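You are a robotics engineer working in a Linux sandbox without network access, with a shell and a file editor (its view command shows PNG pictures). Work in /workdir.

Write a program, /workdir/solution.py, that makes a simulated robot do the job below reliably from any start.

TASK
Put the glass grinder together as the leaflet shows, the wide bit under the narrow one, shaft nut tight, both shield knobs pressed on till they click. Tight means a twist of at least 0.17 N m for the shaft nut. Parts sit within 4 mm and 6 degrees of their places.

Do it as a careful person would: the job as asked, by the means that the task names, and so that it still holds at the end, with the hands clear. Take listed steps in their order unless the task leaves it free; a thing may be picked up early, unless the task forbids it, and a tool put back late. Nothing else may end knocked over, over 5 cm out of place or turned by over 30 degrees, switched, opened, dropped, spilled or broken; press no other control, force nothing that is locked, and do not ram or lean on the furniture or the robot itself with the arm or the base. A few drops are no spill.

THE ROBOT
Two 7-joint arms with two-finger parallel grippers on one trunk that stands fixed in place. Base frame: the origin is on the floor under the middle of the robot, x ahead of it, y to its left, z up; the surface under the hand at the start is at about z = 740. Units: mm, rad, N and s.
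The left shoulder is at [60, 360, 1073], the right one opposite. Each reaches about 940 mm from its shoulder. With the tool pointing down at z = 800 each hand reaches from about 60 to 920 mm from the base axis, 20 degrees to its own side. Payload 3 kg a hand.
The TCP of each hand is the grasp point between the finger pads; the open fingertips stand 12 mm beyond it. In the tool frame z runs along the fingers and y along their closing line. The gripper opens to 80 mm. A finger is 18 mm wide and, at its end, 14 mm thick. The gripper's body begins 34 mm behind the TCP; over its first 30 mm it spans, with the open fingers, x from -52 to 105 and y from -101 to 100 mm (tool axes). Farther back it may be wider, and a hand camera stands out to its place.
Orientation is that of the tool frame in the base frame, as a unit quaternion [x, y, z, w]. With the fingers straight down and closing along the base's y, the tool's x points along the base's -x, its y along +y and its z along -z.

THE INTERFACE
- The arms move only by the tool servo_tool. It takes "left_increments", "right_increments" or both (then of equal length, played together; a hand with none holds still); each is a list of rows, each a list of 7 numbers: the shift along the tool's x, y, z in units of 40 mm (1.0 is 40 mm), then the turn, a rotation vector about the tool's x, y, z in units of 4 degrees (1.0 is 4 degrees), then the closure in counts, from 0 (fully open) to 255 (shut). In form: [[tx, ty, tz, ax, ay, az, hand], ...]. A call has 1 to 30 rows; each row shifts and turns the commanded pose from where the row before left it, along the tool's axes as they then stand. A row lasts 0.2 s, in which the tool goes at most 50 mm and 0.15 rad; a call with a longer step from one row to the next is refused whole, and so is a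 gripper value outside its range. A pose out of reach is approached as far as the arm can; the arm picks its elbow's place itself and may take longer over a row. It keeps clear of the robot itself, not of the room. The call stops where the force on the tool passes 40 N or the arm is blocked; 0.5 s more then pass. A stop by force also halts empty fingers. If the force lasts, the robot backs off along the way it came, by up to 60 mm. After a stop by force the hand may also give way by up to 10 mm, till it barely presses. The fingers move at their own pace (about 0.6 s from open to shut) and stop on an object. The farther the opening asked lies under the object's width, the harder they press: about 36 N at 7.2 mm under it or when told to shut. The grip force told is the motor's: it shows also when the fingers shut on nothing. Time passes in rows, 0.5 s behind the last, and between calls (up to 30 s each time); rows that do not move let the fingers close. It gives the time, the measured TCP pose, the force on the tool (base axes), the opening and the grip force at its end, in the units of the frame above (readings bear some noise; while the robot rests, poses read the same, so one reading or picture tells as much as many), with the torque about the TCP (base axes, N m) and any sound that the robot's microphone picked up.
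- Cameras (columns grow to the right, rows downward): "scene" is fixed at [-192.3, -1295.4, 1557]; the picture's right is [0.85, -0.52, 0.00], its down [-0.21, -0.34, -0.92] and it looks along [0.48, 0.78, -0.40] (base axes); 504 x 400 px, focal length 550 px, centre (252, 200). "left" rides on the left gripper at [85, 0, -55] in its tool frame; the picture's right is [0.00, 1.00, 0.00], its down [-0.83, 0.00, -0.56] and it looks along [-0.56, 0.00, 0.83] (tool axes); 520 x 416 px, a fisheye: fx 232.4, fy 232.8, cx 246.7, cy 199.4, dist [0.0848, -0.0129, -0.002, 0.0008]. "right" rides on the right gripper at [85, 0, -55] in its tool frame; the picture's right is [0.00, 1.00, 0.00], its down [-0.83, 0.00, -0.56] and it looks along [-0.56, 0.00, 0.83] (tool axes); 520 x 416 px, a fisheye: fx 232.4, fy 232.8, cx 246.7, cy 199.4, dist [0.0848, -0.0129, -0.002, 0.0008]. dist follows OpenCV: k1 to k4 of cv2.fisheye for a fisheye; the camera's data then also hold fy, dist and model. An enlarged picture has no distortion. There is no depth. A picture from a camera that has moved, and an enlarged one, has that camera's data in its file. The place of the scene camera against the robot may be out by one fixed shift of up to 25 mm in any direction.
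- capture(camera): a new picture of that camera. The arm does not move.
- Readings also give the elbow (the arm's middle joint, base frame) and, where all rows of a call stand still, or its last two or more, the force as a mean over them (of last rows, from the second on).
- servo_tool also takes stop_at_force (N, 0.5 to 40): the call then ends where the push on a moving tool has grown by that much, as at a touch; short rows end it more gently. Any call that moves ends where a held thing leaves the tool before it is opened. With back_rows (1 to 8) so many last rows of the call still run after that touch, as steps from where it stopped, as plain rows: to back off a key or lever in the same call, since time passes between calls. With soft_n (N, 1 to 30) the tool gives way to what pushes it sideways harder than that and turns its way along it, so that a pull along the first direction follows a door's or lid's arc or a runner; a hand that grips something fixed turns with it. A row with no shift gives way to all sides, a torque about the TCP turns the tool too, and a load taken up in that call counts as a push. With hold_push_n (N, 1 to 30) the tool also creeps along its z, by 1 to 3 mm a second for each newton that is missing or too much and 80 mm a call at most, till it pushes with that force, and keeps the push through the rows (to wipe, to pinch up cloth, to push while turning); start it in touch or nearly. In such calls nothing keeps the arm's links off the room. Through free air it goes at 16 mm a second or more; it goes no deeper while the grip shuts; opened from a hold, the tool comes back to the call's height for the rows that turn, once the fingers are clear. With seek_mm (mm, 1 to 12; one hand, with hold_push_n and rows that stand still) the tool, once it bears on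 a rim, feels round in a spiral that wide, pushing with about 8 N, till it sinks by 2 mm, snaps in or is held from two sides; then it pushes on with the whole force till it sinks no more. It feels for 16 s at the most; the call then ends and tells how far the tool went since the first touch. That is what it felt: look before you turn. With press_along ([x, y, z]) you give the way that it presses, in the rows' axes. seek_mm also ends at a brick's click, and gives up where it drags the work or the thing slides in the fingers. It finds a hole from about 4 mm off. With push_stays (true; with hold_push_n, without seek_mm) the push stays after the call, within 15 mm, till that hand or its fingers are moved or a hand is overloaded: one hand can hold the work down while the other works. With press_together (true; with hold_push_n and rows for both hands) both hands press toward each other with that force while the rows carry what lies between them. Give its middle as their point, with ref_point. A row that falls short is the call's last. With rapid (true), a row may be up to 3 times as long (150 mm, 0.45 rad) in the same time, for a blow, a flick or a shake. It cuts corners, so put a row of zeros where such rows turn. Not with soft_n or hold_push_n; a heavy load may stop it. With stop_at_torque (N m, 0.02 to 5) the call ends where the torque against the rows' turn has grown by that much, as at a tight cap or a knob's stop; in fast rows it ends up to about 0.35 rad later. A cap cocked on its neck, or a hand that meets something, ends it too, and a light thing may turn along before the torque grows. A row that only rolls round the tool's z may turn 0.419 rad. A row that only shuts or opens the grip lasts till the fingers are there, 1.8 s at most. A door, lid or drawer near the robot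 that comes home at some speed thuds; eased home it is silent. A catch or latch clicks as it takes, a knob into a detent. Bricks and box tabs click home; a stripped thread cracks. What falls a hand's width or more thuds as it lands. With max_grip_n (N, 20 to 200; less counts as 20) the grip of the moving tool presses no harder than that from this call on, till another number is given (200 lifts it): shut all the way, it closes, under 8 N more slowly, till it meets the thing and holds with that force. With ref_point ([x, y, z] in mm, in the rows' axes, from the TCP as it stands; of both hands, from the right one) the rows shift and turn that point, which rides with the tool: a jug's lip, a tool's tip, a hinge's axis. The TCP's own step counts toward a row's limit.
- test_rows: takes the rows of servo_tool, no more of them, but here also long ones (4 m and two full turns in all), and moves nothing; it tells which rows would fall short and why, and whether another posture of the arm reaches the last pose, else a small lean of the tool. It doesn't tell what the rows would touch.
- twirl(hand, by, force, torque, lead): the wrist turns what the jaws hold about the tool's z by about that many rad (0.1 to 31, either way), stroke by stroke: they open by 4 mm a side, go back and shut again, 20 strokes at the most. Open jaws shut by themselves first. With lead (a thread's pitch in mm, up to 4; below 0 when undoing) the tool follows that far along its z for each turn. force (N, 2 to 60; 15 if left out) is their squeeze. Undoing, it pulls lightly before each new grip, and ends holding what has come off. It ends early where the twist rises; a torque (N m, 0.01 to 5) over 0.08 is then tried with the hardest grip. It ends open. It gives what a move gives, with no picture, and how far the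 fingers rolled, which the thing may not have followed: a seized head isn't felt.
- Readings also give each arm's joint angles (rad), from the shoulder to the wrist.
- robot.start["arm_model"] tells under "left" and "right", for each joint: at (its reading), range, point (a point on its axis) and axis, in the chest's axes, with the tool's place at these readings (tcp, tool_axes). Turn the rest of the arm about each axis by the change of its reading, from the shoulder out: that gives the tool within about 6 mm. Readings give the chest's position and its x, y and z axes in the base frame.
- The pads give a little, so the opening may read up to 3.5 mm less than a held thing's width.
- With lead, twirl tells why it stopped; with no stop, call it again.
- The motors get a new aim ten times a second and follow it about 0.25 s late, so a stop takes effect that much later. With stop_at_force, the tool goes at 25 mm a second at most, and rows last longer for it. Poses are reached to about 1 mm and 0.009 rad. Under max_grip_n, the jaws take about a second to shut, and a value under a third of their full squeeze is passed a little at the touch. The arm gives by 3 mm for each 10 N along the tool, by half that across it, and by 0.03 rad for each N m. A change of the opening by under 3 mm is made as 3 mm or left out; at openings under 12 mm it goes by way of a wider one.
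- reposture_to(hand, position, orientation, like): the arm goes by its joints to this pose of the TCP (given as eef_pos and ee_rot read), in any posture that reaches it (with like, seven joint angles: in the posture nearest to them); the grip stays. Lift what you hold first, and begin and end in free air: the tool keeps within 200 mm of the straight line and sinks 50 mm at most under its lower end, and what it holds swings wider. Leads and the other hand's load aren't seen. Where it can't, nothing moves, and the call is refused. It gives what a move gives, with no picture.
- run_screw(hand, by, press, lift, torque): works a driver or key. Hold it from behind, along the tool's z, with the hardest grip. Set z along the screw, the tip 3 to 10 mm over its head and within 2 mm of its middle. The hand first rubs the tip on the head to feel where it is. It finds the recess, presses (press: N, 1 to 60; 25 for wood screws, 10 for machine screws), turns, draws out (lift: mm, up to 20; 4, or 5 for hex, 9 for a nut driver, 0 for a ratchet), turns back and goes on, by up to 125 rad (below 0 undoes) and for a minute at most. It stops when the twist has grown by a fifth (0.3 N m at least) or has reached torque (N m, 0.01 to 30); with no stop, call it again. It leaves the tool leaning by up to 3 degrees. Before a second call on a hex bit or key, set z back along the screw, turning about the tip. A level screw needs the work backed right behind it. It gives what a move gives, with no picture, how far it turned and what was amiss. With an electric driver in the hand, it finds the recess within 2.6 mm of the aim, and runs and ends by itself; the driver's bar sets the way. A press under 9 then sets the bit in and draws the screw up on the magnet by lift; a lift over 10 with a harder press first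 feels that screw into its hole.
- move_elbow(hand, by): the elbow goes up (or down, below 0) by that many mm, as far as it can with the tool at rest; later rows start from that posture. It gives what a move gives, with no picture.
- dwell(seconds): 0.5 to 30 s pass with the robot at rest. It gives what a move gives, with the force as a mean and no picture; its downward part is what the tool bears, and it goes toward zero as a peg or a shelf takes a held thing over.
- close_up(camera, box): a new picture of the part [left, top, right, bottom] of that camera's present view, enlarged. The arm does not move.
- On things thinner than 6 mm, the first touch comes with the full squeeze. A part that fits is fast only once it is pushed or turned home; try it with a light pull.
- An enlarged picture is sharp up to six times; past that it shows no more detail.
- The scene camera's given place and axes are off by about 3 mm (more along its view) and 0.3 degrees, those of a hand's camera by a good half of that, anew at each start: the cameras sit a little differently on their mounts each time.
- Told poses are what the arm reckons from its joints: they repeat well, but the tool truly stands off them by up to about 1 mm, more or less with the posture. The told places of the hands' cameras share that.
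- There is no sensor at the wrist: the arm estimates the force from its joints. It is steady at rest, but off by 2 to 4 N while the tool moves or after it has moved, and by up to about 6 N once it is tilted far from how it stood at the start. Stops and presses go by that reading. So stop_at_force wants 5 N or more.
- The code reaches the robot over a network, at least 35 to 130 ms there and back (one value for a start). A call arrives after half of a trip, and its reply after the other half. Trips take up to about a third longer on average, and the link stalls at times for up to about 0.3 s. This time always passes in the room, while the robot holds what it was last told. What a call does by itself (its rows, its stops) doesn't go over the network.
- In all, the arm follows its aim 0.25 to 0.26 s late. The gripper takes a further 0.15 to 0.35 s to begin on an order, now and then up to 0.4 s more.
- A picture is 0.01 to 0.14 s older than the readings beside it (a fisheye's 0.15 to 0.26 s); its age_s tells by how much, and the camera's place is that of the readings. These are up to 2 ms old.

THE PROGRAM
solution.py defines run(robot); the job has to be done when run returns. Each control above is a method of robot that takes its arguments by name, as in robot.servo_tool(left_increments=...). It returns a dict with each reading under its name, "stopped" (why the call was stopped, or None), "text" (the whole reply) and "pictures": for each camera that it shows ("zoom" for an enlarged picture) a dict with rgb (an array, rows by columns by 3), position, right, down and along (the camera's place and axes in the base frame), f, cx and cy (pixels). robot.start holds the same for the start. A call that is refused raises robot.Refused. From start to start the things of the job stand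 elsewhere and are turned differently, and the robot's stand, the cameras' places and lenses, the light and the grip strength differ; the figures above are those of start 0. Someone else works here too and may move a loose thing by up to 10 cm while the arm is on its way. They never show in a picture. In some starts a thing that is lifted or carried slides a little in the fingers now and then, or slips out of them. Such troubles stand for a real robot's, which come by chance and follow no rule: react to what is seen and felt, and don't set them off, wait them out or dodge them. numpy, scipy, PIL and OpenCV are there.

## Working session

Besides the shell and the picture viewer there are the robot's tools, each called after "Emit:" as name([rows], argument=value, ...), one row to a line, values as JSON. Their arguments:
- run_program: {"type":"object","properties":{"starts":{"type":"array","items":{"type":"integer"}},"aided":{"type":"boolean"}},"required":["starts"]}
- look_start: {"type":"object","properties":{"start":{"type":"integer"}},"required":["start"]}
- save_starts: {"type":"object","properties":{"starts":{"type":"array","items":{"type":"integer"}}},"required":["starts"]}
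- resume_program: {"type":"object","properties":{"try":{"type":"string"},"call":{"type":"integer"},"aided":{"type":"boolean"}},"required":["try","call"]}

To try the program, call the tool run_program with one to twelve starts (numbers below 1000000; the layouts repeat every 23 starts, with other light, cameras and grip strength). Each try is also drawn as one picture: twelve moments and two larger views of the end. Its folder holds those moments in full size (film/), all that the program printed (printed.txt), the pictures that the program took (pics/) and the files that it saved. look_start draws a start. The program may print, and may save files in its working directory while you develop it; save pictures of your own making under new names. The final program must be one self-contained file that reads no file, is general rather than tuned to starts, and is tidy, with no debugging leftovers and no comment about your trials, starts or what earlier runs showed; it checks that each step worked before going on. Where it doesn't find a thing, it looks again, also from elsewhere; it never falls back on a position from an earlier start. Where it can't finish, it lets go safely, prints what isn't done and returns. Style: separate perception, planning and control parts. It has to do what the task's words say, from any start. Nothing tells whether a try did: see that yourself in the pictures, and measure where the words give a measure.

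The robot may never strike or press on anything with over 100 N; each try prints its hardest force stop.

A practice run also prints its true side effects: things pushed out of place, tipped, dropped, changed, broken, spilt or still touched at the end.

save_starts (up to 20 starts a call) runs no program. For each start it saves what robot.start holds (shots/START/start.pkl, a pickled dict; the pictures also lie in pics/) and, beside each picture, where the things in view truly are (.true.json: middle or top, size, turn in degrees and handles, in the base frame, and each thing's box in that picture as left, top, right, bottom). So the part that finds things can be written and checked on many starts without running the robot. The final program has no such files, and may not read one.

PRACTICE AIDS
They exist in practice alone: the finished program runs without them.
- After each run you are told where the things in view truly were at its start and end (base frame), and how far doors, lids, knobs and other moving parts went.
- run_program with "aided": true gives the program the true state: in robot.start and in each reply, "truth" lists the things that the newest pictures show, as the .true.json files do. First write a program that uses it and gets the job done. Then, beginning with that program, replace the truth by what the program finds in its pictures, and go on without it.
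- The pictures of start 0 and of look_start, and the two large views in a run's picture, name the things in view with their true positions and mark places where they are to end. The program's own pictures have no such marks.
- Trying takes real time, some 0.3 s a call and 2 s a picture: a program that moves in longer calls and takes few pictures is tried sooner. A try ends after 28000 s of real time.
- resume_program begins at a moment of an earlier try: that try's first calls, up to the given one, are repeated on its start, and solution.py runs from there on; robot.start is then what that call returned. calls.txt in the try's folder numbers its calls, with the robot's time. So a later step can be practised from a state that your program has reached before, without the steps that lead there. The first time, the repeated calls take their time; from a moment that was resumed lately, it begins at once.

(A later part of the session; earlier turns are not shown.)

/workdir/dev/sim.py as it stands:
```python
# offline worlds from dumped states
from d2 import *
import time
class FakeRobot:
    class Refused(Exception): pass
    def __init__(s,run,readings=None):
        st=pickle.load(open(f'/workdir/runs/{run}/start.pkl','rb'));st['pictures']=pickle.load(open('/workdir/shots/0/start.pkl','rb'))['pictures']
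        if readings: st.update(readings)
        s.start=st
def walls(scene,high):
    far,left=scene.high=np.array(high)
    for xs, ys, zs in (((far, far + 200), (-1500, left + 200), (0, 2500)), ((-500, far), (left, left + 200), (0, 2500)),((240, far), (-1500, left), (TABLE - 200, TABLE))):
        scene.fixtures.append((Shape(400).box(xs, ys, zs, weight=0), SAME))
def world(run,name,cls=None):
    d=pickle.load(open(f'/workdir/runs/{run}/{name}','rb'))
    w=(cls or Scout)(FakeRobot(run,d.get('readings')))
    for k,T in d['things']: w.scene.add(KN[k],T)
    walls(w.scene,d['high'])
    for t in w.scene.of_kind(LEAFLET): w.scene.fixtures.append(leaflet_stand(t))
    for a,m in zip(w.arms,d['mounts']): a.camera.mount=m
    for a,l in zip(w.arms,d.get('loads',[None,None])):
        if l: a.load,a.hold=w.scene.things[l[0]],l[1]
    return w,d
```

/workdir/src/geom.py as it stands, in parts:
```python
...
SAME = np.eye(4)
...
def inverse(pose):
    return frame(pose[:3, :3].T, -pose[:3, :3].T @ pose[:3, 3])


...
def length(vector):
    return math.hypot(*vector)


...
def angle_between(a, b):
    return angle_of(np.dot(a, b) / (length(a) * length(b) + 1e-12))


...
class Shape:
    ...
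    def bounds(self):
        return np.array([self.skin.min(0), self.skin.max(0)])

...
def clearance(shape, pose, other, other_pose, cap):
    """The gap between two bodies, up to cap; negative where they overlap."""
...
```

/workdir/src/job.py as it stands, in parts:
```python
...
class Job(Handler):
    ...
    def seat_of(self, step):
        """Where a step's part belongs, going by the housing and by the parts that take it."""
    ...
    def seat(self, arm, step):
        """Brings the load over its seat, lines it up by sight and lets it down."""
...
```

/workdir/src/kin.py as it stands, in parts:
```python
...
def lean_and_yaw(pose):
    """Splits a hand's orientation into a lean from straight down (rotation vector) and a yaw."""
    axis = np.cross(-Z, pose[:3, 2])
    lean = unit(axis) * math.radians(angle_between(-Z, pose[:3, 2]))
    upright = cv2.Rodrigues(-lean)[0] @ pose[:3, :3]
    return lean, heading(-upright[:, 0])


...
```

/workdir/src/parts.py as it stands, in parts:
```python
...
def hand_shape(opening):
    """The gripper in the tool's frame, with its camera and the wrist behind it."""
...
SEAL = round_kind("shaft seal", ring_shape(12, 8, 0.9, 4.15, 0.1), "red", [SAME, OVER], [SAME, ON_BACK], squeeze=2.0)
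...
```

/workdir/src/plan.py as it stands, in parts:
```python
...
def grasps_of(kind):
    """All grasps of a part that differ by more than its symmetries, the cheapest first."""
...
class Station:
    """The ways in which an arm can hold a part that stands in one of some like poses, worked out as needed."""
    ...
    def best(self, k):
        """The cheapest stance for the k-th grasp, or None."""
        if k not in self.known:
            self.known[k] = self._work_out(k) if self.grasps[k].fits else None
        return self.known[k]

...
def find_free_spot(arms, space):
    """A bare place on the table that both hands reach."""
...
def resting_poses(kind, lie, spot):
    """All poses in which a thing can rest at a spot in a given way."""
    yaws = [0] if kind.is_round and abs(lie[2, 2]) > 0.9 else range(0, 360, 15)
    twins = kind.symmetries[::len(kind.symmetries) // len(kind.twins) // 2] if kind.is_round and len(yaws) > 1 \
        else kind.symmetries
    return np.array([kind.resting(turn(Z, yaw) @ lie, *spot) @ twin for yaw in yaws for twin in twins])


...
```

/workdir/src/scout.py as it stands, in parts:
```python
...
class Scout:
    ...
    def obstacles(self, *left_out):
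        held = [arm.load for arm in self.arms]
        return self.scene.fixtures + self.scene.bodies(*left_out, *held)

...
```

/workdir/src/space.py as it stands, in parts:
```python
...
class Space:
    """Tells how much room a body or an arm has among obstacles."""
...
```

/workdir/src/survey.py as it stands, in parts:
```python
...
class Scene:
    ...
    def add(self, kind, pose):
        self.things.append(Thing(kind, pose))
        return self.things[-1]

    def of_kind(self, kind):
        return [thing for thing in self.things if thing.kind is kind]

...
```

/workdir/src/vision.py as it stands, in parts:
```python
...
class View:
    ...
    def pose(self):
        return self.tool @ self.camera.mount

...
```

```bash
cd /workdir; cat src/plan.py src/control.py
```

```text
from space import *

# ======================================================================
# PLANNING: grasps, and routes from where a part lies to its seat
# ======================================================================

PAD = np.array([(x, 0, z) for x in np.arange(-8.5, 9) for z in np.arange(-5.5, 12)])
PAD_WEIGHTS = np.clip((9 - np.maximum(abs(PAD[:, 0]), abs(PAD[:, 2] - 3))) / 2.5, 0, 1)
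LEAST_ROOM = 1.2


@dataclass(eq=False)
class Grasp:
    """A pose of the hand in a part's frame."""
    kind: Kind
    pose: np.ndarray
    pinch: Pinch
    cost: float = 0.0

    @property
    def width(self):
        return self.pinch.width

    @property
    def opening(self):
        return max(round(self.width + self.pinch.bulge) + 9, 13)

    def fits(self):
        """Does the hand, shut and open, touch the part with its pads alone?"""
        return all(clearance(hand_shape(opening), self.pose, self.kind.shape, SAME, 2.0) >= LEAST_ROOM
                   for opening in (round(self.width) + 4, self.opening))


@dataclass
class Stance:
    """An arm that holds a part somewhere."""
    arm: object
    grasp: Grasp
    tool: np.ndarray
    cost: float

    @property
    def part(self):
        return self.tool @ inverse(self.grasp.pose)


@dataclass
class Route:
    """A pick, and what follows it unless the part goes straight to its seat."""
    cost: float
    pick: Stance
    rest: Stance = None
    give: Stance = None
    take: Stance = None


def way_out(tool):
    """The way along which open fingers come to a standing part and leave it: as steep as their pads allow."""
    closing = tool[:3, 1]
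    return unit(Z - closing * closing[2]) if abs(closing[2]) < 0.7 else -tool[:3, 2]


def pinch_grasps(kind, pinch):
    """The grasps on one pair of faces, priced by how much of the pads bears and how far off centre."""
    half = np.maximum(pinch.half, 0.5)
    reaches = half + (1.5 if kind.is_round else 4, 6)
    ticks = [np.linspace(-reach, reach, 2 * min(math.ceil(reach / 1.5), 8) + 1) for reach in reaches]
    places = np.array([(u, 0, v) for u, v in itertools.product(*ticks)])
    centre = carry(inverse(pinch.pose), kind.shape.centre)
    rows = []
    for angle in range(0, 360, 15):
        tool = turn(Y, angle) @ shift(0, 0, -3)
        touch = (places[:, None] + carry(tool, PAD))[..., ::2]
        weights = np.clip(half + 0.5 - abs(touch), 0, 1).prod(2) * PAD_WEIGHTS
        bearing = weights.sum(1)
        middles = (touch * weights[..., None]).sum(1) / (bearing[:, None] + 1e-9)
        rows += [(moved(tool, place), *row) for place, *row in zip(places, bearing, middles - centre[::2])]
    most = max(bearing for _, bearing, _ in rows)
    for tool, bearing, lever in rows:
        if bearing > 0.3 * most:
            aside = abs(tool[0, 3] + 3 * tool[0, 2]) / 8 if kind.is_round else 0
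            cost = pinch.cost + 3 * (1 - bearing / most) ** 2 + (lever[0] / 55) ** 2 + abs(lever[1]) / 150 + aside
            yield Grasp(kind, pinch.pose @ tool, pinch, cost)
            yield Grasp(kind, pinch.pose @ tool @ ROUND_ABOUT, pinch, cost)


@functools.lru_cache(None)
def grasps_of(kind):
    """All grasps of a part that differ by more than its symmetries, the cheapest first."""
    found = {}
    for pinch in kind.pinches:
        for grasp in pinch_grasps(kind, pinch):
            twins = np.round((kind.symmetries @ grasp.pose)[:, :3].reshape(-1, 12) * 10 + 0.013).astype(int)
            found.setdefault(tuple(twins[np.lexsort(twins.T)[0]]), grasp)
    return sorted(found.values(), key=lambda grasp: grasp.cost)


class Station:
    """The ways in which an arm can hold a part that stands in one of some like poses, worked out as needed."""

    def __init__(self, arm, space, poses, grasps, shunned=()):
        self.arm, self.space, self.grasps = arm, space, grasps
        self.tools = poses[None] @ np.array([grasp.pose for grasp in grasps])[:, None]
        lowest = (self.tools[..., 2, :3] @ hand_shape(13).corners.T).min(-1) + self.tools[..., 2, 3]
        self.costs = np.where(lowest > TABLE + LEAST_ROOM, reach_cost(arm, self.tools), np.inf)
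        for tool in shunned:
            alike = (self.tools[..., :3, :3] * tool[:3, :3]).sum((2, 3)) > 2.85
            self.costs += 2.0 * (alike & (np.linalg.norm(self.tools[..., :3, 3] - tool[:3, 3], axis=2) < 15))
        self.bounds = self.costs.min(1)
        self.known = {}

    def best(self, k):
        """The cheapest stance for the k-th grasp, or None."""
        if k not in self.known:
            self.known[k] = self._work_out(k) if self.grasps[k].fits else None
        return self.known[k]

    def _work_out(self, k):
        grasp, hand, best = self.grasps[k], hand_shape(self.grasps[k].opening), None
        near = np.flatnonzero(np.isfinite(self.costs[k]))
        if len(near) <= 4:
            near = [s for s in near if self.space.room(hand, self.tools[k, s], 2.0, LEAST_ROOM) >= LEAST_ROOM]
        if not len(near):
            return None
        tools = self.tools[k, near]
        postures, spare = self.arm.kinematics.solve(tools)
        costs = self.costs[k, near] + joint_cost(spare) + 0.1 * abs(postures[:, 6] - self.arm.joints[6])
        for s in np.argsort(costs):
            if costs[s] >= (best.cost - 0.1 if best else np.inf):
                break
            room = self.space.room(hand, tools[s], 7.0, LEAST_ROOM)
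            if room < LEAST_ROOM:
                continue
            above = min(self.space.room(hand, moved(tools[s], way_out(tools[s]) * rise), 14.0, LEAST_ROOM)
                        for rise in (12, 40))
            cost = costs[s] + (1 - room / 7) ** 2 + 2 * (1 - above / 14) ** 2
            if above >= LEAST_ROOM and cost < (best.cost if best else np.inf):
                if self.space.link_room(self.arm, postures[s]) > 5:
                    best = Stance(self.arm, grasp, tools[s], float(cost))
        return best


def best_carry(start, end, limit=np.inf):
    """The cheapest grasp that serves at two stations: its cost and both stances, or None."""
    own = np.array([grasp.cost for grasp in start.grasps])
    bounds, best, found = own + start.bounds + end.bounds, None, 0
    for k in np.argsort(bounds):
        if bounds[k] >= limit or found == 25:
            break
        place = end.best(k)
        pick = place and own[k] + place.cost + start.bounds[k] < limit and start.best(k)
        if pick:
            found += 1
            if own[k] + pick.cost + place.cost < limit:
                limit = own[k] + pick.cost + place.cost
                best = (limit, pick, place)
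    return best


def spread_out(station):
    """The numbers of a station's cheapest grasps, one for each turn and neighbourhood."""
    chosen = {}
    for k in np.argsort([grasp.cost for grasp in station.grasps] + station.bounds):
        pose = station.grasps[k].pose
        key = (*np.round(pose[:3, :3].ravel(), 2), *np.round((pose[:3, 3] + 3 * pose[:3, 2]) / 11))
        if station.bounds[k] < 3.5 and key not in chosen and station.grasps[k].fits:
            chosen[key] = k
    return np.array(list(chosen.values()), int)


def find_meeting(giver, taker, giving, taking, space):
    """Where two hands can both hold a part, given their grasps: the cost and the part's pose, or None."""
    wrists = [carry(grasp.pose, (0, 0, -200)) for grasp in (giving, taking)]
    middle = (giving.pose[:3, 3] + taking.pose[:3, 3]) / 2
    across = unit(wrists[0] - wrists[1]) * giver.side
    ahead = unit(np.cross(across, np.cross(middle - sum(wrists) / 2, across)))
    own = inverse(frame(np.stack([np.cross(across, ahead), across, ahead], 1), middle))
    parts = np.array([shift(x, 0, z) @ turn(Z, yaw) @ turn(Y, 180 - pitch) @ own for (x, z), yaw, pitch
                      in itertools.product(((500, 980), (600, 1060)), (0, -25, 25), (-15, 10, 35, 60))])
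    costs, postures = np.zeros(len(parts)), []
    for arm, grasp in ((giver, giving), (taker, taking)):
        joints, spare = arm.kinematics.solve(parts @ grasp.pose)
        costs += joint_cost(spare - 0.1) + 0.2 * reach_cost(arm, parts @ grasp.pose)
        postures.append(joints)
    for k in np.argsort(costs)[:np.isfinite(costs).sum()]:
        hands = [(hand_shape(grasp.opening), parts[k] @ grasp.pose) for grasp in (giving, taking)]
        other = Space(arm_bodies(giver, hands[0][1], postures[0][k], giving.opening))
        if (all(space.room(*body, 30) >= 30 for body in (*hands, (giving.kind.shape, parts[k])))
                and other.link_room(taker, postures[1][k]) > 25):
            return costs[k], parts[k]
    return None


def hands_are_apart(giving, taking):
    """Can one hand come to a part, and the other leave it, along their fingers?"""
    return all(clearance(hand_shape(giving.opening), giving.pose @ shift(0, 0, -a),
                         hand_shape(taking.opening), taking.pose @ shift(0, 0, -b), 9.0) > 8.0
               for a, b in ((0, 0), (0, 25), (25, 0), (0, 60), (60, 0)))


def best_handover(start, end, space):
    """The cheapest route on which one hand picks a part and the other takes it from there, or None."""
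    firsts, seconds = spread_out(start), spread_out(end)
    if not len(firsts) or not len(seconds):
        return None
    twins = start.grasps[0].kind.symmetries
    giving = np.array([start.grasps[k].pose for k in firsts])[:, None, None]
    taking = (twins[None] @ np.array([end.grasps[k].pose for k in seconds])[:, None])[None]
    own = [np.array([station.grasps[k].cost + station.bounds[k] for k in numbers])
           for station, numbers in ((start, firsts), (end, seconds))]
    apart = [np.linalg.norm((giving - taking)[..., :3, :] @ (0, 0, depth, 1), axis=-1) for depth in (3, -50, -200)]
    costs = own[0][:, None, None] + own[1][:, None] + 2 * np.maximum(0, 1 - apart[2] / 330)
    costs = np.where((apart[0] > 27) & (apart[1] > 75) & (apart[2] > 250), costs, np.inf)
    for flat_index in np.argsort(costs, axis=None)[:min(6000, np.isfinite(costs).sum())]:
        i, j, s = np.unravel_index(flat_index, costs.shape)
        first, second = start.grasps[firsts[i]], end.grasps[seconds[j]]
        second = Grasp(second.kind, twins[s] @ second.pose, second.pinch)
        if start.best(firsts[i]) and end.best(seconds[j]) and hands_are_apart(first, second):
            meeting = find_meeting(start.arm, end.arm, first, second, space)
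            if meeting:
                give, take = (Stance(arm, grasp, meeting[1] @ grasp.pose, 0.0)
                              for arm, grasp in ((start.arm, first), (end.arm, second)))
                return Route(costs[i, j, s] + meeting[0], start.best(firsts[i]), give=give, take=take)
    return None


def find_free_spot(arms, space):
    """A bare place on the table that both hands reach."""
    spots = np.array([(x, y, TABLE + 8) for x in range(380, 720, 15) for y in range(-220, 221, 15)], float)
    standing = Space(body for body in space.bodies if body[0].radius < 1000)
    room = np.min([standing.distance(spots + Z * rise, 160.0) - rise / 3 for rise in (0, 60, 120)], axis=0)
    far = np.max([np.linalg.norm(spots[:, :2] - arm.kinematics.shoulder[:2], axis=1) for arm in arms], axis=0)
    return spots[np.argmax(np.minimum(room, 110) - np.maximum(far - 700, 0) - far / 20)] - Z * 8


def resting_poses(kind, lie, spot):
    """All poses in which a thing can rest at a spot in a given way."""
    yaws = [0] if kind.is_round and abs(lie[2, 2]) > 0.9 else range(0, 360, 15)
    twins = kind.symmetries[::len(kind.symmetries) // len(kind.twins) // 2] if kind.is_round and len(yaws) > 1 \
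        else kind.symmetries
    return np.array([kind.resting(turn(Z, yaw) @ lie, *spot) @ twin for yaw in yaws for twin in twins])


def plan_seating(arm, step, seat, space):
    """The stance in which an arm can seat its load as it holds it, or None."""
    held = Grasp(step.kind, inverse(arm.hold), arm.grasp.pinch)
    held.fits = True
    return Station(arm, space, moved(seat, Z * step.drop) @ step.kind.symmetries, [held]).best(0)


def plan_route(arms, thing, step, seat, space, shunned):
    """How to bring a thing to its seat, or nearer to it; None if no hand can pick it up to any use."""
    kind = thing.kind
    grasps = grasps_of(kind)
    starts = [Station(arm, space, thing.pose @ kind.symmetries, grasps, shunned) for arm in arms]
    ends = [Station(arm, space, moved(seat, Z * step.drop) @ kind.symmetries, grasps) for arm in arms]
    for end in ends if step.screwed else ():
        end.bounds[[abs(grasp.pose[2, 2]) < 0.999 or length(grasp.pose[:2, 3]) > 0.1 for grasp in grasps]] = np.inf
    best = Route(np.inf, None)
    for start, end in zip(starts, ends):
        found = best_carry(start, end, best.cost)
        best = Route(*found[:2]) if found else best
    if best.cost < 6.0:
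        return best
    if kind.can_be_set_down:
        spot = find_free_spot(arms, space)
        tilts = [kind.gap(kind.about_centre(lie), SAME)[1] for lie in kind.lies]
        tilt = min(angle_between((thing.pose @ twin)[:3, 2], Z) for twin in kind.twins)
        is_there = length((thing.centre - spot)[:2]) < 60
        for lie, its_tilt in sorted(zip(kind.lies, tilts), key=lambda pair: pair[1]):
            if its_tilt > tilt + (-20 if is_there else 20):
                continue
            poses, detour = resting_poses(kind, lie, spot), 2.0 + its_tilt / 15
            for start in starts:
                found = best_carry(start, Station(start.arm, space, poses, grasps), best.cost - detour)
                best = Route(found[0] + detour, found[1], rest=found[2]) if found else best
    else:
        for start, end in zip(starts, ends[::-1]):
            route = best_handover(start, end, space)
            best = route if route and route.cost + 2.0 < best.cost else best
    return best if best.pick else None
from plan import *

# ======================================================================
# CONTROL: one arm
# ======================================================================

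WIDEST = 80.1
MOST_ROWS = 30
SQUASH = 6.0


class Mishap(Exception):
    """Something did not go as planned; the step is to be tried anew."""


class Link:
    """The robot's interface and its newest readings."""

    def __init__(self, robot):
        self.robot, self.readings = robot, dict(robot.start)
        self.is_settled = True

    def call(self, name, **arguments):
        try:
            reply = getattr(self.robot, name)(**arguments)
        except self.robot.Refused as refusal:
            raise Mishap(f"{name} was refused: {refusal}")
        self.readings.update(reply)
        self.is_settled = name in ("dwell", "close_up")
        return reply

    def settle(self):
        if not self.is_settled:
            self.call("dwell", seconds=0.5)


def eased(start, leg):
    """The same way from a start pose, begun and ended gently."""
    poses, rows = [start, *leg], np.arange(len(leg) + 2)
    speeds = np.minimum(np.minimum(rows + 1, len(rows) - rows), 3)
    marks = np.cumsum(speeds) / speeds.sum() * len(leg) - 1e-9
    return [between(poses[int(mark)], poses[int(mark) + 1], mark % 1) for mark in marks]


class Arm:
    """An arm with its hand and its camera. load is the thing it holds, hold that thing's pose in the tool's frame."""

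    def __init__(self, link, name, side):
        self.link, self.name, self.side = link, name, side
        self.kinematics = Kinematics(link.readings, name)
        self.camera = Camera(link.readings["pictures"][name])
        self.closure = 0.0
        self.load = self.hold = self.grasp = None

    def reading(self, name):
        return np.array(self.link.readings[f"{self.name}_{name}"], float)

    @property
    def pose(self):
        return frame(Rotation.from_quat(self.reading("ee_rot")).as_matrix(), self.reading("eef_pos"))

    @property
    def joints(self):
        return self.reading("joint angles")

    @property
    def opening(self):
        return float(self.reading("grip_width"))

    def act(self, name, **arguments):
        reply = self.link.call(name, **arguments)
        if self.load:
            self.load.pose = self.pose @ self.hold
        return reply

    def servo(self, poses, **options):
        """One row to each pose."""
        rows, last = [], self.pose
        for pose in poses:
            step, last = inverse(last) @ pose, pose
            rows.append([*map(float, step[:3, 3] / 40), *map(float, np.degrees(rotvec(step[:3, :3])) / 4), self.closure])
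        return self.act("servo_tool", **{f"{self.name}_increments": rows}, **options)

    def unwind(self):
        """Brings an elbow that has strayed back over the shoulder; the hand stays where it is."""
        (upright,), (spare,) = self.kinematics.solve([self.pose])
        strayed, pose = self.joints, self.pose
        count = math.floor(abs(strayed[2]) / 0.3) if spare > 0.1 else 0
        for joints in np.linspace(strayed, upright, count + 1)[1:]:
            with contextlib.suppress(Mishap):
                self.act("reposture_to", hand=self.name, position=pose[:3, 3].tolist(), like=joints.tolist(),
                         orientation=Rotation.from_matrix(pose[:3, :3]).as_quat().tolist())

    def follow(self, legs):
        """Goes along legs of poses through free air."""
        calls, last = [[]], self.pose
        for leg in legs:
            if not leg or len(leg) == 1 and max(gap(last, leg[0])) < 0.05:
                continue
            for part in np.array_split(leg, math.ceil(len(leg) / (MOST_ROWS - 2))):
                poses, last = eased(last, part), part[-1]
                calls += [[]] if len(calls[-1]) + len(poses) > MOST_ROWS else []
                calls[-1] += poses
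        for poses in filter(None, calls):
            stopped = self.servo(poses)["stopped"]
            distance, angle = gap(self.pose, poses[-1])
            if stopped or distance > 12 or angle > 5:
                raise Mishap(f"the {self.name} arm did not get through: {stopped or 'out of reach'}")

    def slide(self, target, step=20.0):
        self.follow([straight(self.pose, target, step)])

    def aim(self, target):
        """Goes to a pose close by, and works off what the joints' friction leaves."""
        self.slide(target, 8.0)
        for _ in range(3):
            self.link.settle()
            distance, angle = gap(self.pose, target)
            if distance < 0.45 and angle < 0.35:
                break
            self.servo([between(self.pose, target, 0.6)])

    def feel(self, target, force, step):
        """Goes straight to a target in rows of step mm unless something resists; tells whether it did."""
        poses = straight(self.pose, target, step, 2.0)
        for first in range(0, len(poses), MOST_ROWS):
            if self.servo(poses[first:first + MOST_ROWS], stop_at_force=force)["stopped"]:
                return True
        return False

    def set_opening(self, opening, **options):
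        self.closure = float(np.clip(255 * (1 - opening / WIDEST), 0, 255))
        self.servo([self.pose], **options)

    def grip(self, thing, grasp, hold):
        """Shuts the fingers on a thing, which then has the given pose in the tool's frame."""
        self.set_opening(max(grasp.width - thing.kind.squeeze, 0))
        self.load, self.grasp, self.hold, self.nominal = thing, grasp, hold, hold
        self.check_grip()

    def check_grip(self):
        if not -SQUASH < self.opening - self.grasp.width < 2.0 or self.opening < 0.4:
            thing, thing.is_lost = self.load, True
            self.release()
            raise Mishap(f"the {thing.kind.name} is not in the fingers")

    def release(self):
        self.load = None
        self.set_opening(self.grasp.opening)

    def picture(self, box):
        self.link.settle()
        picture = self.link.call("close_up", camera=self.name, box=box)["pictures"]["zoom"]
        return View(picture, self.reading("eef_pos"), self.opening, self.camera)

    def views(self, points):
        """Enlarged pictures that show some points."""
        self.link.settle()
        return [self.picture(box) for box in self.camera.boxes(self.pose, points)]
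```

```bash
cd /workdir; cat src/scout.py src/handle.py src/job.py; cat dev/e6.py
```

```text
from control import *

# ======================================================================
# CONTROL: getting about, and looking for things
# ======================================================================

OVERVIEW_HEIGHT = 1085.0
OVERVIEW_BOX = [115, 5, 379, 269]
# Places and yaws from which the hands see the whole table between them, in the order of a tour.
OVERVIEWS = {"right": [(465, -330, 0), (465, -100, 0), (625, 20, 0), (625, -210, 0), (765, -330, 0), (750, -100, 0),
                       (750, -100, 180), (765, -330, 180), (600, -400, 90)],
             "left": [(465, 380, 0), (465, 130, 0), (625, 250, 0), (640, 520, 50), (720, 520, 10), (765, 380, 0),
                      (750, 130, 0), (750, 130, -180), (765, 380, -180)]}
LOOSE_KINDS = [TRAY, SHIELD, GRID, GRID, FENCE, SEAL, FILLER, SPONGE, WIDE_BIT, NARROW_BIT, NUT, KNOB, KNOB]


class Scout:
    """Moves the hands among the things, and keeps track of where these are."""

    def __init__(self, robot):
        self.link = Link(robot)
        self.arms = [Arm(self.link, "left", 1), Arm(self.link, "right", -1)]
        self.scene = Scene()

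    def other(self, arm):
        return self.arms[arm is self.arms[0]]

    def obstacles(self, *left_out):
        held = [arm.load for arm in self.arms]
        return self.scene.fixtures + self.scene.bodies(*left_out, *held)

    def travel(self, arm, target, *left_out):
        other = self.other(arm)
        bodies = self.obstacles(*left_out) + arm_bodies(other, other.pose, other.joints, other.opening)
        bodies += [other.load.body] if other.load else []
        path = find_path(arm, target, Space(bodies))
        if path is None:
            raise Mishap(f"the {arm.name} arm finds no way")
        over, down = path
        arm.follow(over)
        if sum(map(len, over)) > 3:
            arm.unwind()
        arm.follow([down])

    def park(self, arm):
        if gap(arm.pose, parking_pose(arm))[0] > 20:
            self.travel(arm, parking_pose(arm))

    def go(self, arm, target, *left_out):
        """Takes a hand to a pose, with the other one out of the way."""
        self.park(self.other(arm))
        self.travel(arm, target, *left_out)

    def overview(self, near=None, within=np.inf):
        """Wide pictures of the table, or of its part around a point."""
        views = []
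        for arm in self.arms[::-1]:
            for x, y, yaw in OVERVIEWS[arm.name]:
                if near is None or length(near[:2] - (x, y) - 40 * turn(Z, yaw)[:2, 0]) < within:
                    self.go(arm, tool_pose((x, y, OVERVIEW_HEIGHT), yaw))
                    views.append(arm.picture(OVERVIEW_BOX))
        return views

    def look_at(self, centre, radius, count, *left_out, earlier=(), arms=None):
        """Close pictures of a ball from so many sides."""
        views, eyes, stands = [], [view.eye for view in earlier], 0
        while stands < count and len(eyes) < len(earlier) + count + 2:
            arm, tool = find_viewpoint(arms or self.arms, centre, radius, Space(self.obstacles()),
                                       self.scene.bodies(*left_out), eyes)
            if arm is None:
                break
            eyes.append(carry(tool, arm.camera.mount[:3, 3]))
            with contextlib.suppress(Mishap):
                self.go(arm, tool)
                views += arm.views(centre + ring(8) * radius)
                stands += 1
        if not views:
            raise Mishap("no hand can get a look there")
        return views

    def examine(self, kind, centre, within):
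        """Looks closely for a thing within some distance of a point, and adds it to the scene if it is there."""
        radius = 1.15 * kind.shape.radius + within
        views = self.look_at(centre, radius, 2)
        pose, score = find_lying(self.scene, kind, centre, within, views)
        if 0.25 < score < SURE:
            views += self.look_at(carry(pose, kind.shape.centre), radius, 1, earlier=views)
            pose, score = max(find_lying(self.scene, kind, centre, within, views),
                              find_tumbled(self.scene, kind, pose, views), key=lambda found: found[1])
        return Thing(kind, pose, views), score * (not collides(self.scene, kind, pose))

    def find(self, kind, views):
        """Adds a thing to the scene that wide pictures hint at and close ones bear out; None if there is none."""
        rise = min(np.ptp(kind.shape.bounds, axis=0)) * (0.2 if kind.bears else 0.5)
        best, best_score = None, LIKELY
        floors = self.scene.of_kind(BOARD) if kind.shape.radius < 60 else ()
        for pose, _ in itertools.islice(find_candidates(self.scene, kind, views, rise, floors), 4):
            thing, score = self.examine(kind, carry(pose, kind.shape.centre), 10)
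            if score > best_score:
                best, best_score = thing, score
            if best_score > SURE:
                break
        if best:
            self.scene.things.append(best)
        return best

    def find_fixture(self, kind, views, rise):
        """The pose of one of the large things that the others stand around or in."""
        pose, score = next(find_candidates(self.scene, kind, views, rise), (None, 0.0))
        if score < 0.2:
            raise Mishap(f"the {kind.name} is not to be seen")
        return pose

    def survey(self):
        """Finds the table's bounds and the whole kit, and the cameras' true places on the hands."""
        scene, views = self.scene, self.overview()
        for arm in self.arms:
            arm.camera.balance([view for view in views if view.camera is arm.camera])
        find_walls(scene, views)
        scene.fixtures.append(leaflet_stand(scene.add(LEAFLET, self.find_fixture(LEAFLET, views, 130))))
        housing = scene.add(HOUSING, self.find_fixture(HOUSING, views, DECK))
        for holder, colour, rise in ((BOARD, "wood", 14), (RACK, "yellow", 50)):
            pose = scene.add(holder, self.find_fixture(loaded(holder, colour), views, rise)).pose
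            for kind, offset in LOADS[holder]:
                scene.add(kind, pose @ shift(*offset))
        for arm, thing in zip(self.arms, (housing, *scene.of_kind(BOARD))):
            thing.pose = levelled(thing.pose, TABLE)
            thing.views = self.look_at(thing.centre, 0.9 * thing.kind.shape.radius, 5, thing, arms=[arm])
            calibrate(arm.camera, thing, thing.views, scene.bodies(thing))
        for kind in LOOSE_KINDS:
            self.find(kind, views)
from scout import *

# ======================================================================
# CONTROL: picking up, setting down and handing over
# ======================================================================

TOUCH = 7.0
STAND_OFF = 50.0


class Handler(Scout):
    """Takes parts up and passes them on, and checks each move by sight and by feel."""

    def fetch(self, thing, stance):
        """Picks a thing up and lifts it clear."""
        arm, grasp, kind = stance.arm, stance.grasp, thing.kind
        own, out = inverse(thing.pose) @ stance.tool, way_out(stance.tool)
        self.go(arm, withdrawn(arm, stance.tool, out * STAND_OFF))
        arm.set_opening(grasp.opening)
        self.confirm(thing, arm.views(carry(thing.pose, kind.shape.corners)))
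        tool = thing.pose @ own
        arm.slide(moved(tool, out * 25))
        if arm.feel(tool, TOUCH, 4.0):
            raise Mishap(f"the fingers met something on their way to the {kind.name}")
        arm.aim(tool)
        arm.grip(thing, grasp, inverse(own))
        self.lift(arm)

    def confirm(self, thing, views):
        """Fits a standing thing's pose anew; it counts as lost if it is not there any more."""
        pose, score = refit(thing.kind, thing.pose, views, self.scene.bodies(thing), belief((2, 2, 0.7), (0.4, 0.4, 3)))
        if score < DOUBTFUL or thing.kind.gap(pose, thing.pose)[0] > 4:
            thing.is_lost = True
            raise Mishap(f"the {thing.kind.name} is not where it was")
        thing.pose = pose

    def lift(self, arm):
        if arm.feel(withdrawn(arm, arm.pose, Z * 22), 15.0, 5.0):
            raise Mishap(f"the {arm.load.kind.name} is caught")
        arm.slide(withdrawn(arm, arm.pose, Z * 25))
        self.check_hold(arm)

    def check_hold(self, arm, views=None):
        """Measures how the load sits in the fingers, and whether it is there at all."""
        arm.check_grip()
        thing, kind = arm.load, arm.load.kind
        views = views or arm.views(carry(thing.pose, kind.shape.corners))
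        pose, score = find_held(kind, views[0].tool, arm.hold, views, self.scene.bodies(thing))
        arm.hold, thing.pose = inverse(views[0].tool) @ pose, pose
        return score

    def lower(self, arm, pose, drop=0.0):
        """Lets the load down to a pose; tells how far above it the load met something."""
        tool = pose @ inverse(arm.hold)
        if arm.pose[2, 3] > tool[2, 3] + 14 and arm.feel(moved(tool, Z * 10), TOUCH, 4.0):
            return arm.pose[2, 3] - tool[2, 3]
        arm.feel(moved(tool, -Z * (0 if drop else 1.5)), TOUCH, 1.5)
        return arm.pose[2, 3] - tool[2, 3]

    def let_go(self, arm):
        """Opens the fingers and draws them clear."""
        arm.release()
        out = way_out(arm.pose)
        arm.slide(withdrawn(arm, arm.pose, out * STAND_OFF), 10.0)

    def set_down(self, arm, stance):
        thing = arm.load
        own = inverse(arm.hold) @ inverse(stance.grasp.pose)
        pose = stance.part @ inverse(min(thing.kind.symmetries, key=lambda twin: sum(gap(twin, own))))
        self.go(arm, moved(pose, Z * 35) @ inverse(arm.hold))
        self.check_hold(arm)
        arm.aim(moved(pose, Z * 8) @ inverse(arm.hold))
        self.lower(arm, pose)
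        self.let_go(arm)
        thing.pose = pose

    def hand_over(self, give, take):
        """Passes the load of one hand to the other."""
        giver, taker, thing = give.arm, take.arm, give.arm.load
        self.go(giver, give.tool)
        self.check_hold(giver)
        own = inverse(give.tool @ giver.nominal) @ take.tool
        self.travel(taker, thing.pose @ own @ shift(0, 0, -65))
        taker.set_opening(take.grasp.opening + 6)
        views = taker.views(carry(thing.pose, thing.kind.shape.corners))
        blockers = [*self.scene.bodies(thing), (hand_shape(round(giver.opening)), giver.pose)]
        pose, _ = refit(thing.kind, thing.pose, views, blockers, belief((1.5, 1.5, 1.5), (0.7, 0.7, 0.7)))
        taker.slide(pose @ own @ shift(0, 0, -30))
        if taker.feel(pose @ own, TOUCH, 4.0):
            raise Mishap(f"the hands met over the {thing.kind.name}")
        taker.aim(pose @ own)
        taker.grip(thing, take.grasp, inverse(own))
        giver.release()
        giver.slide(giver.pose @ shift(0, 0, -65), 10.0)
        self.check_hold(taker)
from handle import *

# ======================================================================
# CONTROL: the job, step by step
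# ======================================================================

TRIES = 6
TWIST = 0.25
PITCH = 1.25


class Job(Handler):
    """Puts the grinder together."""

    def __init__(self, robot):
        super().__init__(robot)
        self.steps, self.placed = leaflet_steps(), {}

    @property
    def housing(self):
        return self.scene.of_kind(HOUSING)[0]

    def seat_of(self, step):
        """Where a step's part belongs, going by the housing and by the parts that take it."""
        home = self.housing.pose
        if not step.mates:
            return home @ step.seat
        planned = np.array([(*place, step.seat[2, 3] + step.entry) for _, place in step.mates])
        actual = np.array([carry(inverse(home) @ self.placed[mate].pose @ inverse(mate.seat), point)
                           for (mate, _), point in zip(step.mates, planned)])
        swing = heading(actual[-1] - actual[0]) - heading(planned[-1] - planned[0])
        return home @ shift(*actual.mean(0)[:2]) @ turn(Z, swing) @ shift(*-planned.mean(0)[:2]) @ step.seat

    def refit_assembly(self, views, start, trust):
        """Fits the housing, with all that is on it, to pictures; tells how well they agree."""
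        members = [self.housing, *self.placed.values()]
        own = [inverse(self.housing.pose) @ thing.pose for thing in members]
        riders = [(thing.kind.shape, pose) for thing, pose in zip(members[1:], own[1:])]
        home = fit(HOUSING.shape, start, views, self.scene.bodies(*members), trust, (3, 2.5, 2, 1.5, 1, 0.8, 0.7), riders)
        for thing, pose in zip(members, own):
            thing.pose = home @ pose
        return agreement(HOUSING, home, views, self.scene.bodies(self.housing))

    def take_up(self, step):
        """Gets a step's part into a hand that can seat it; returns that arm."""
        shunned = []
        for _ in range(4):
            loose = [thing for thing in self.scene.of_kind(step.kind) if thing not in self.placed.values()]
            routes = [(plan_route(self.arms, thing, step, self.seat_of(step), Space(self.obstacles(thing)), shunned), thing)
                      for thing in loose]
            routes = [(route, thing) for route, thing in routes if route]
            if not routes:
                raise Mishap(f"no hand can take up the {step.name}")
            route, thing = min(routes, key=lambda pair: pair[0].cost)
            self.fetch(thing, route.pick)
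            if route.take:
                self.hand_over(route.give, route.take)
                return route.take.arm
            if not route.rest:
                return route.pick.arm
            self.set_down(route.pick.arm, route.rest)
        raise Mishap(f"the {step.name} does not come to lie as needed")

    def seat(self, arm, step):
        """Brings the load over its seat, lines it up by sight and lets it down."""
        thing, shape = arm.load, step.kind.shape
        stance = plan_seating(arm, step, self.seat_of(step), Space(self.obstacles()))
        if stance is None:
            raise Mishap(f"the {step.name} cannot be seated as it is held")
        twin = inverse(moved(self.seat_of(step), Z * step.drop)) @ stance.tool @ arm.hold
        arm.hold = arm.hold @ inverse(twin)

        def above(height):
            return moved(self.seat_of(step), Z * height)

        space = Space(self.obstacles())
        height = next(height for height in itertools.count(step.entry + 30, 10) if space.room(shape, above(height), 10) >= 10)
        self.go(arm, above(height) @ inverse(arm.hold))
        views = arm.views(carry(self.housing.pose, HOUSING.shape.corners))
        self.refit_assembly(views, levelled(self.housing.pose, TABLE), belief((2, 2, 1), (0.3, 0.3, 0.5)))
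        self.check_hold(arm)
        arm.slide(above(height) @ inverse(arm.hold))
        if arm.feel(above(step.entry + 5) @ inverse(arm.hold), TOUCH, 5.0):
            raise Mishap(f"the {step.name} met something on its way down")
        views = arm.views(np.vstack([carry(pose, shape.corners) for pose in (above(step.entry - 10), thing.pose)]))
        self.refit_assembly(views, self.housing.pose, belief((0.7, 0.7, 0.25), (0.1, 0.1, 0.2)))
        self.check_hold(arm, views)
        arm.aim(above(step.entry + 2.5) @ inverse(arm.hold))
        if step.screwed:
            self.lower(arm, above(step.entry - 4))
            self.screw_down(arm)
        else:
            left = self.lower(arm, above(step.drop), step.drop)
            if step.clicks:
                self.press_home(arm)
            elif left > 2.5:
                left -= self.feel_in(arm)
        self.let_go(arm)
        self.placed[step] = thing
        thing.pose = self.seat_of(step)
        self.verify(arm, step)

    def feel_in(self, arm):
        before = arm.pose[2, 3]
        arm.servo([arm.pose] * 2, hold_push_n=10, seek_mm=4, press_along=(-arm.pose[2, :3]).tolist())
        return before - arm.pose[2, 3]

    def screw_down(self, arm):
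        for _ in range(4):
            reply = arm.act("twirl", hand=arm.name, by=31, force=15, torque=TWIST, lead=PITCH)
            if reply["stopped"]:
                break

    def press_home(self, arm):
        arm.feel(moved(arm.pose, -Z * 16), 30.0, 1.0)

    def verify(self, arm, step):
        thing = self.placed[step]
        views = arm.views(carry(thing.pose, thing.kind.shape.corners))
        pose, score = refit(thing.kind, thing.pose, views, self.scene.bodies(thing), belief((1, 1, 1), (1, 1, 1)))
        return pose, score

    def do(self, step):
        self.seat(self.take_up(step), step)

    def assemble(self):
        for step in self.steps:
            if step not in self.placed:
                self.do(step)
        for arm in self.arms:
            self.park(arm)
RESUME=None
def seal(arm,tag):
    arm.views(arm.pose[:3,3]-Z*15+ring(4)*30);log(tag,arm.pose[:3,3],arm.opening,arm.reading('ft_force'),[(t['centre'],t['tilt']) for t in DEV['truth'] if 'seal' in t['name']])
def run(robot):
    try:
        w=resumed(robot,*RESUME);arm=w.arms[0];arm.closure=255*(1-11/80.1)
        for k in range(8):
            r=arm.servo(straight(arm.pose,moved(arm.pose,-Z*min(8,arm.pose[2,3]-858)),1.0),soft_n=2)
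            log(k,arm.pose[:3,3],arm.reading('ft_force'),tl(arm.pose))
            if arm.pose[2,3]<860 or r['stopped'] or arm.reading('ft_force')[2]>30: break
        seal(arm,'end')
        z=arm.pose[2,3]-741-12-4
        arm.feel(moved(arm.pose,Z*70),30,5);seal(arm,'up')
        def at(z): return tool_pose(carry(w.housing.pose,(0,0,z)),0,45)@shift(-3,0,-5)
        arm.set_opening(34)
        arm.slide(moved(arm.pose,Z*30));arm.slide(at(175));arm.slide(at(z+20));arm.aim(at(z));seal(arm,'around')
        arm.set_opening(17);seal(arm,'held')
        for k in range(7):
            r=arm.servo(straight(arm.pose,moved(arm.pose,-Z*4),1.0),soft_n=2)
            log(k,arm.pose[:3,3],arm.reading('ft_force'),tl(arm.pose),arm.opening)
            if r['stopped'] or arm.reading('ft_force')[2]>30: break
        seal(arm,'end')
        arm.servo(straight(arm.pose,moved(arm.pose,Z*8),2.0))
        arm.set_opening(34);seal(arm,'open')
    except Exception: log(traceback.format_exc())
```

```bash
cd /workdir/dev; cat > t17.py <<'E'
from sim import *
from job import *
np.set_printoptions(precision=1,suppress=True,linewidth=200)
w,d=world('018_start0','state02_290.pkl',Job)
for s,t in d['placed']: w.placed[w.steps[s]]=w.scene.things[t]
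for si in (1,2):
    step=w.steps[si];th=w.scene.of_kind(step.kind)[0];kind=step.kind
    step.drop=0
    if si==2: w.scene.of_kind(SEAL)[0].pose=w.seat_of(w.steps[1])
    t=time.time();grasps=grasps_of(kind);print(step.name,len(grasps),time.time()-t);print(th.pose)
    space=Space(w.obstacles(th));seat=w.seat_of(step)
    arm=w.arms[0]
    end=Station(arm,space,seat@kind.symmetries,grasps);start=Station(arm,space,th.pose@kind.symmetries,grasps)
    t=time.time();ok=[k for k in range(len(grasps)) if np.isfinite(end.bounds[k]) and end.best(k)];print('end ok',len(ok),np.isfinite(end.bounds).sum(),time.time()-t)
    for k in sorted(ok,key=lambda k:grasps[k].cost+end.best(k).cost)[:8]:
        s=end.best(k);print(k,'%.2f %.2f'%(grasps[k].cost,s.cost),grasps[k].width,(inverse(seat)@s.tool)[:3,3],np.degrees(length(lean_and_yaw(s.tool)[0])),start.best(k) and start.best(k).cost)
E
python3 t17.py
```

```text
shaft seal 840 0.08774161338806152
[[  1.    0.    0.  666. ]
 [ -0.    1.    0.  185.4]
 [ -0.   -0.    1.  826.2]
 [  0.    0.    0.    1. ]]
end ok 26 809 11.14530348777771
100 0.07 1.75 24 [-1.8 -1.1 14.3] 44.79683662879577 1.7461817024667625
484 0.30 1.62 24 [-1.8 -1.1 15.6] 44.79683662879577 1.6223648650605094
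18 0.01 1.94 24 [-1.8 -1.1 12.9] 44.79683662879577 1.935633597382352
550 0.33 1.86 24 [-2.7 -1.6 12.9] 44.79683662879577 1.8555215564213368
16 0.00 2.19 24 [-1.8 -1.1 11.5] 44.79683662879577 2.191931249216259
650 0.57 1.70 24 [-2.7 -1.6 14.3] 44.79683662879577 1.702714389082205
304 0.24 2.07 24 [-2.7 -1.6 11.5] 44.79683662879577 2.0667060831841786
586 0.46 1.88 24 [-3.6 -2.1 12.9] 44.79683662879577 1.882508836150836
filler block 5860 0.6336743831634521
[[   0.     0.1    1.   731.6]
 [   0.     1.    -0.1 -118.5]
 [  -1.     0.     0.   753. ]
 [   0.     0.     0.     1. ]]
end ok 124 3811 4.511653423309326
2028 0.35 0.55 24 [ 0.  -2.3 24.6] 14.99580787750622 None
2564 0.50 0.45 24 [ 0.  -3.8 24.6] 14.99580787750622 None
1700 0.26 0.75 24 [ 0.  -3.8 22.3] 14.99580787750622 None
3216 0.70 0.39 24 [ 0.  -5.3 24.6] 14.99580787750622 None
3152 0.68 0.44 24 [-0.  -2.3 27. ] 14.99580787750622 None
2360 0.44 0.69 24 [ 0.  -5.3 22.3] 14.99580787750622 None
3584 0.83 0.34 24 [ 0.  -3.8 27. ] 14.99580787750622 None
1990 0.34 0.87 24 [ 0.  -1.5 24.3] 29.99487377451048 None
```

```bash
cd /workdir/dev; cat > t17.py <<'E'
from sim import *
from job import *
np.set_printoptions(precision=1,suppress=True,linewidth=200)
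w,d=world('018_start0','state02_290.pkl',Job)
for s,t in d['placed']: w.placed[w.steps[s]]=w.scene.things[t]
for t in w.scene.things: print(t.kind.name,t.centre,angle_between(t.pose[:3,2],Z))
step=w.steps[2];th=w.scene.of_kind(step.kind)[0];kind=step.kind
grasps=grasps_of(kind)
space=Space(w.obstacles(th));seat=w.seat_of(step)
spot=find_free_spot(w.arms,space);print(spot)
for arm in w.arms:
    start=Station(arm,space,th.pose@kind.symmetries,grasps)
    t=time.time();ok=[k for k in range(len(grasps)) if np.isfinite(start.bounds[k]) and start.best(k)];print('start ok',len(ok),np.isfinite(start.bounds).sum(),time.time()-t)
    end=Station(arm,space,resting_poses(kind,SAME,spot),grasps)
    print(np.isfinite(end.bounds).sum(), [bool(end.best(k)) for k in ok[:20]])
E
python3 t17.py
```

```text
leaflet [928.3 166.6 869.6] 30.08207762976381
housing [666.  190.4 816.2] 0.23136608974747466
board [614.2 -93.1 754.4] 0.04746369638682828
shield post [ 675.1 -128.8  818.3] 0.16176388143859977
shield post [ 673.8 -183.8  818.4] 0.16176388143859977
rack [ 854.7 -147.1  754.5] 1.8504984873736188
wide guard [ 857.1 -190.7  796.4] 1.8504984873736188
narrow guard [ 854.5 -145.8  794.9] 1.8504984873736188
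narrow guard [ 851.9 -100.9  793.5] 1.8504984873736188
water tray [666.  185.4 826.2] 0.23136608974747466
eye shield [564.3 656.4 750.4] 0.3129515213296066
work grid [766.4 392.1 749.3] 0.6159206406828932
work grid [780.9 604.7 749.2] 0.6711231362799196
fence [700.4  12.6 759.7] 9.916658661144266
shaft seal [666.  185.4 830.2] 0.23136608974747466
filler block [ 744.  -119.6  753. ] 89.95355788001439
wick sponge [805.3 -12.7 761.6] 0.06937589319836601
wide bit [ 585.5 -268.8  752.9] 0.10362154289570373
narrow bit [ 544.4 -245.9  750.6] 0.0743028032080197
shaft nut [ 709.7 -273.3  746.2] 0.1620237797150669
shield knob [ 826.5 -279.7  748.1] 0.06372631478475943
shield knob [595.7  52.6 748.3] 0.11282818724388072
[380.   5. 740.]
start ok 0 417 0.1881728172302246
1044 []
start ok 0 1046 0.6317284107208252
1044 []
```

```bash
cd /workdir/dev; cat >> t17.py <<'E'
res=[]
for k in np.flatnonzero(np.isfinite(start.bounds)):
    if not grasps[k].fits: continue
    for s in np.flatnonzero(np.isfinite(start.costs[k])):
        T=start.tools[k,s];hand=hand_shape(grasps[k].opening)
        r=[(clearance(hand,T,*t.body,20.),t.kind.name) for t in w.scene.things if t is not th]
        res.append((min(r),grasps[k].width,grasps[k].cost,T))
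res.sort(key=lambda r:-r[0][0])
seen=set()
for r in res:
    T=r[3];l,y=lean_and_yaw(T);key=(r[1],round(y),tuple(np.round(l,1)))
    if key in seen: continue
    seen.add(key);print(r[0],r[1],'%.1f'%r[2],T[:3,3],'yaw %.0f'%y,np.degrees(l))
E
python3 t17.py | tail -28
```

```text
shield knob [595.7  52.6 748.3] 0.11282818724388072
[380.   5. 740.]
start ok 0 417 0.18467307090759277
1044 []
start ok 0 1046 0.6223454475402832
1044 []
(np.float64(3.250479230284121), 'shield post') 16 0.2 [ 737.1 -119.   762. ] yaw -5 [ 0. -0.  0.]
(np.float64(1.29041669576835), 'narrow guard') 16 0.2 [ 737.1 -119.   762. ] yaw 175 [ 0. -0.  0.]
(np.float64(-1.6673589728439993), 'wide guard') 16 1.5 [ 730.9 -118.5  763.9] yaw 175 [ 1.4 14.9 -0. ]
(np.float64(-4.73270154596038), 'shield post') 16 0.8 [ 733.3 -118.7  761.9] yaw -5 [ 1.4 14.9 -0. ]
(np.float64(-7.682719163019492), 'shield post') 16 1.3 [ 754.7 -120.6  765.9] yaw -5 [ -1.3 -15.    0. ]
(np.float64(-7.682719163019492), 'shield post') 16 1.3 [ 754.7 -120.6  765.9] yaw 175 [ -1.3 -15.    0. ]
(np.float64(-8.438981218084649), 'narrow guard') 25 1.5 [ 745.1 -107.7  759.6] yaw -95 [-29.9   2.6   0. ]
(np.float64(-8.438981218084649), 'narrow guard') 25 1.5 [ 745.1 -107.7  759.6] yaw 85 [-29.9   2.6   0. ]
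(np.float64(-9.329880197308373), 'shield post') 25 1.4 [ 743.1 -129.3  761.9] yaw -95 [-14.9   1.3   0. ]
(np.float64(-9.329880197308373), 'shield post') 25 1.4 [ 743.1 -129.3  761.9] yaw 85 [-14.9   1.3   0. ]
(np.float64(-11.334205175928588), 'shield post') 25 1.5 [ 743.  -130.9  764.5] yaw -95 [59.8 -5.4  0. ]
(np.float64(-11.400901385573334), 'shield post') 16 1.3 [ 732.2 -118.6  766.5] yaw 175 [ -5.3 -59.8   0. ]
(np.float64(-13.249520769715872), 'shield post') 25 1.3 [ 744.9 -109.2  760. ] yaw -95 [ 0. -0.  0.]
(np.float64(-13.249520769715886), 'shield post') 25 1.3 [ 744.9 -109.2  760. ] yaw 85 [ 0. -0.  0.]
(np.float64(-17.13763394215043), 'shield post') 25 1.2 [ 743.3 -127.4  765.9] yaw 85 [15.  -1.4  0. ]
(np.float64(-17.13763394215043), 'shield post') 25 1.2 [ 743.3 -127.4  765.9] yaw -95 [15.  -1.4  0. ]
(np.float64(-17.21013974868086), 'shield post') 16 1.2 [ 728.1 -118.2  759.2] yaw 175 [ -4.  -44.9   0. ]
(np.float64(-18.987647832399105), 'shield post') 16 1.3 [ 740.2 -119.3  769.6] yaw -5 [ -2.7 -29.9   0. ]
(np.float64(-18.987647832399105), 'shield post') 16 1.3 [ 740.2 -119.3  769.6] yaw 175 [ -2.7 -29.9   0. ]
(np.float64(-19.298408899882418), 'shield post') 25 1.4 [ 743.5 -124.6  769.6] yaw 85 [29.9 -2.7  0. ]
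(np.float64(-19.298408899882418), 'shield post') 25 1.4 [ 743.5 -124.6  769.6] yaw -95 [29.9 -2.7  0. ]
(np.float64(-19.508121129029917), 'shield post') 25 1.0 [ 743.  -130.5  759.2] yaw -95 [44.8 -4.1  0. ]
```

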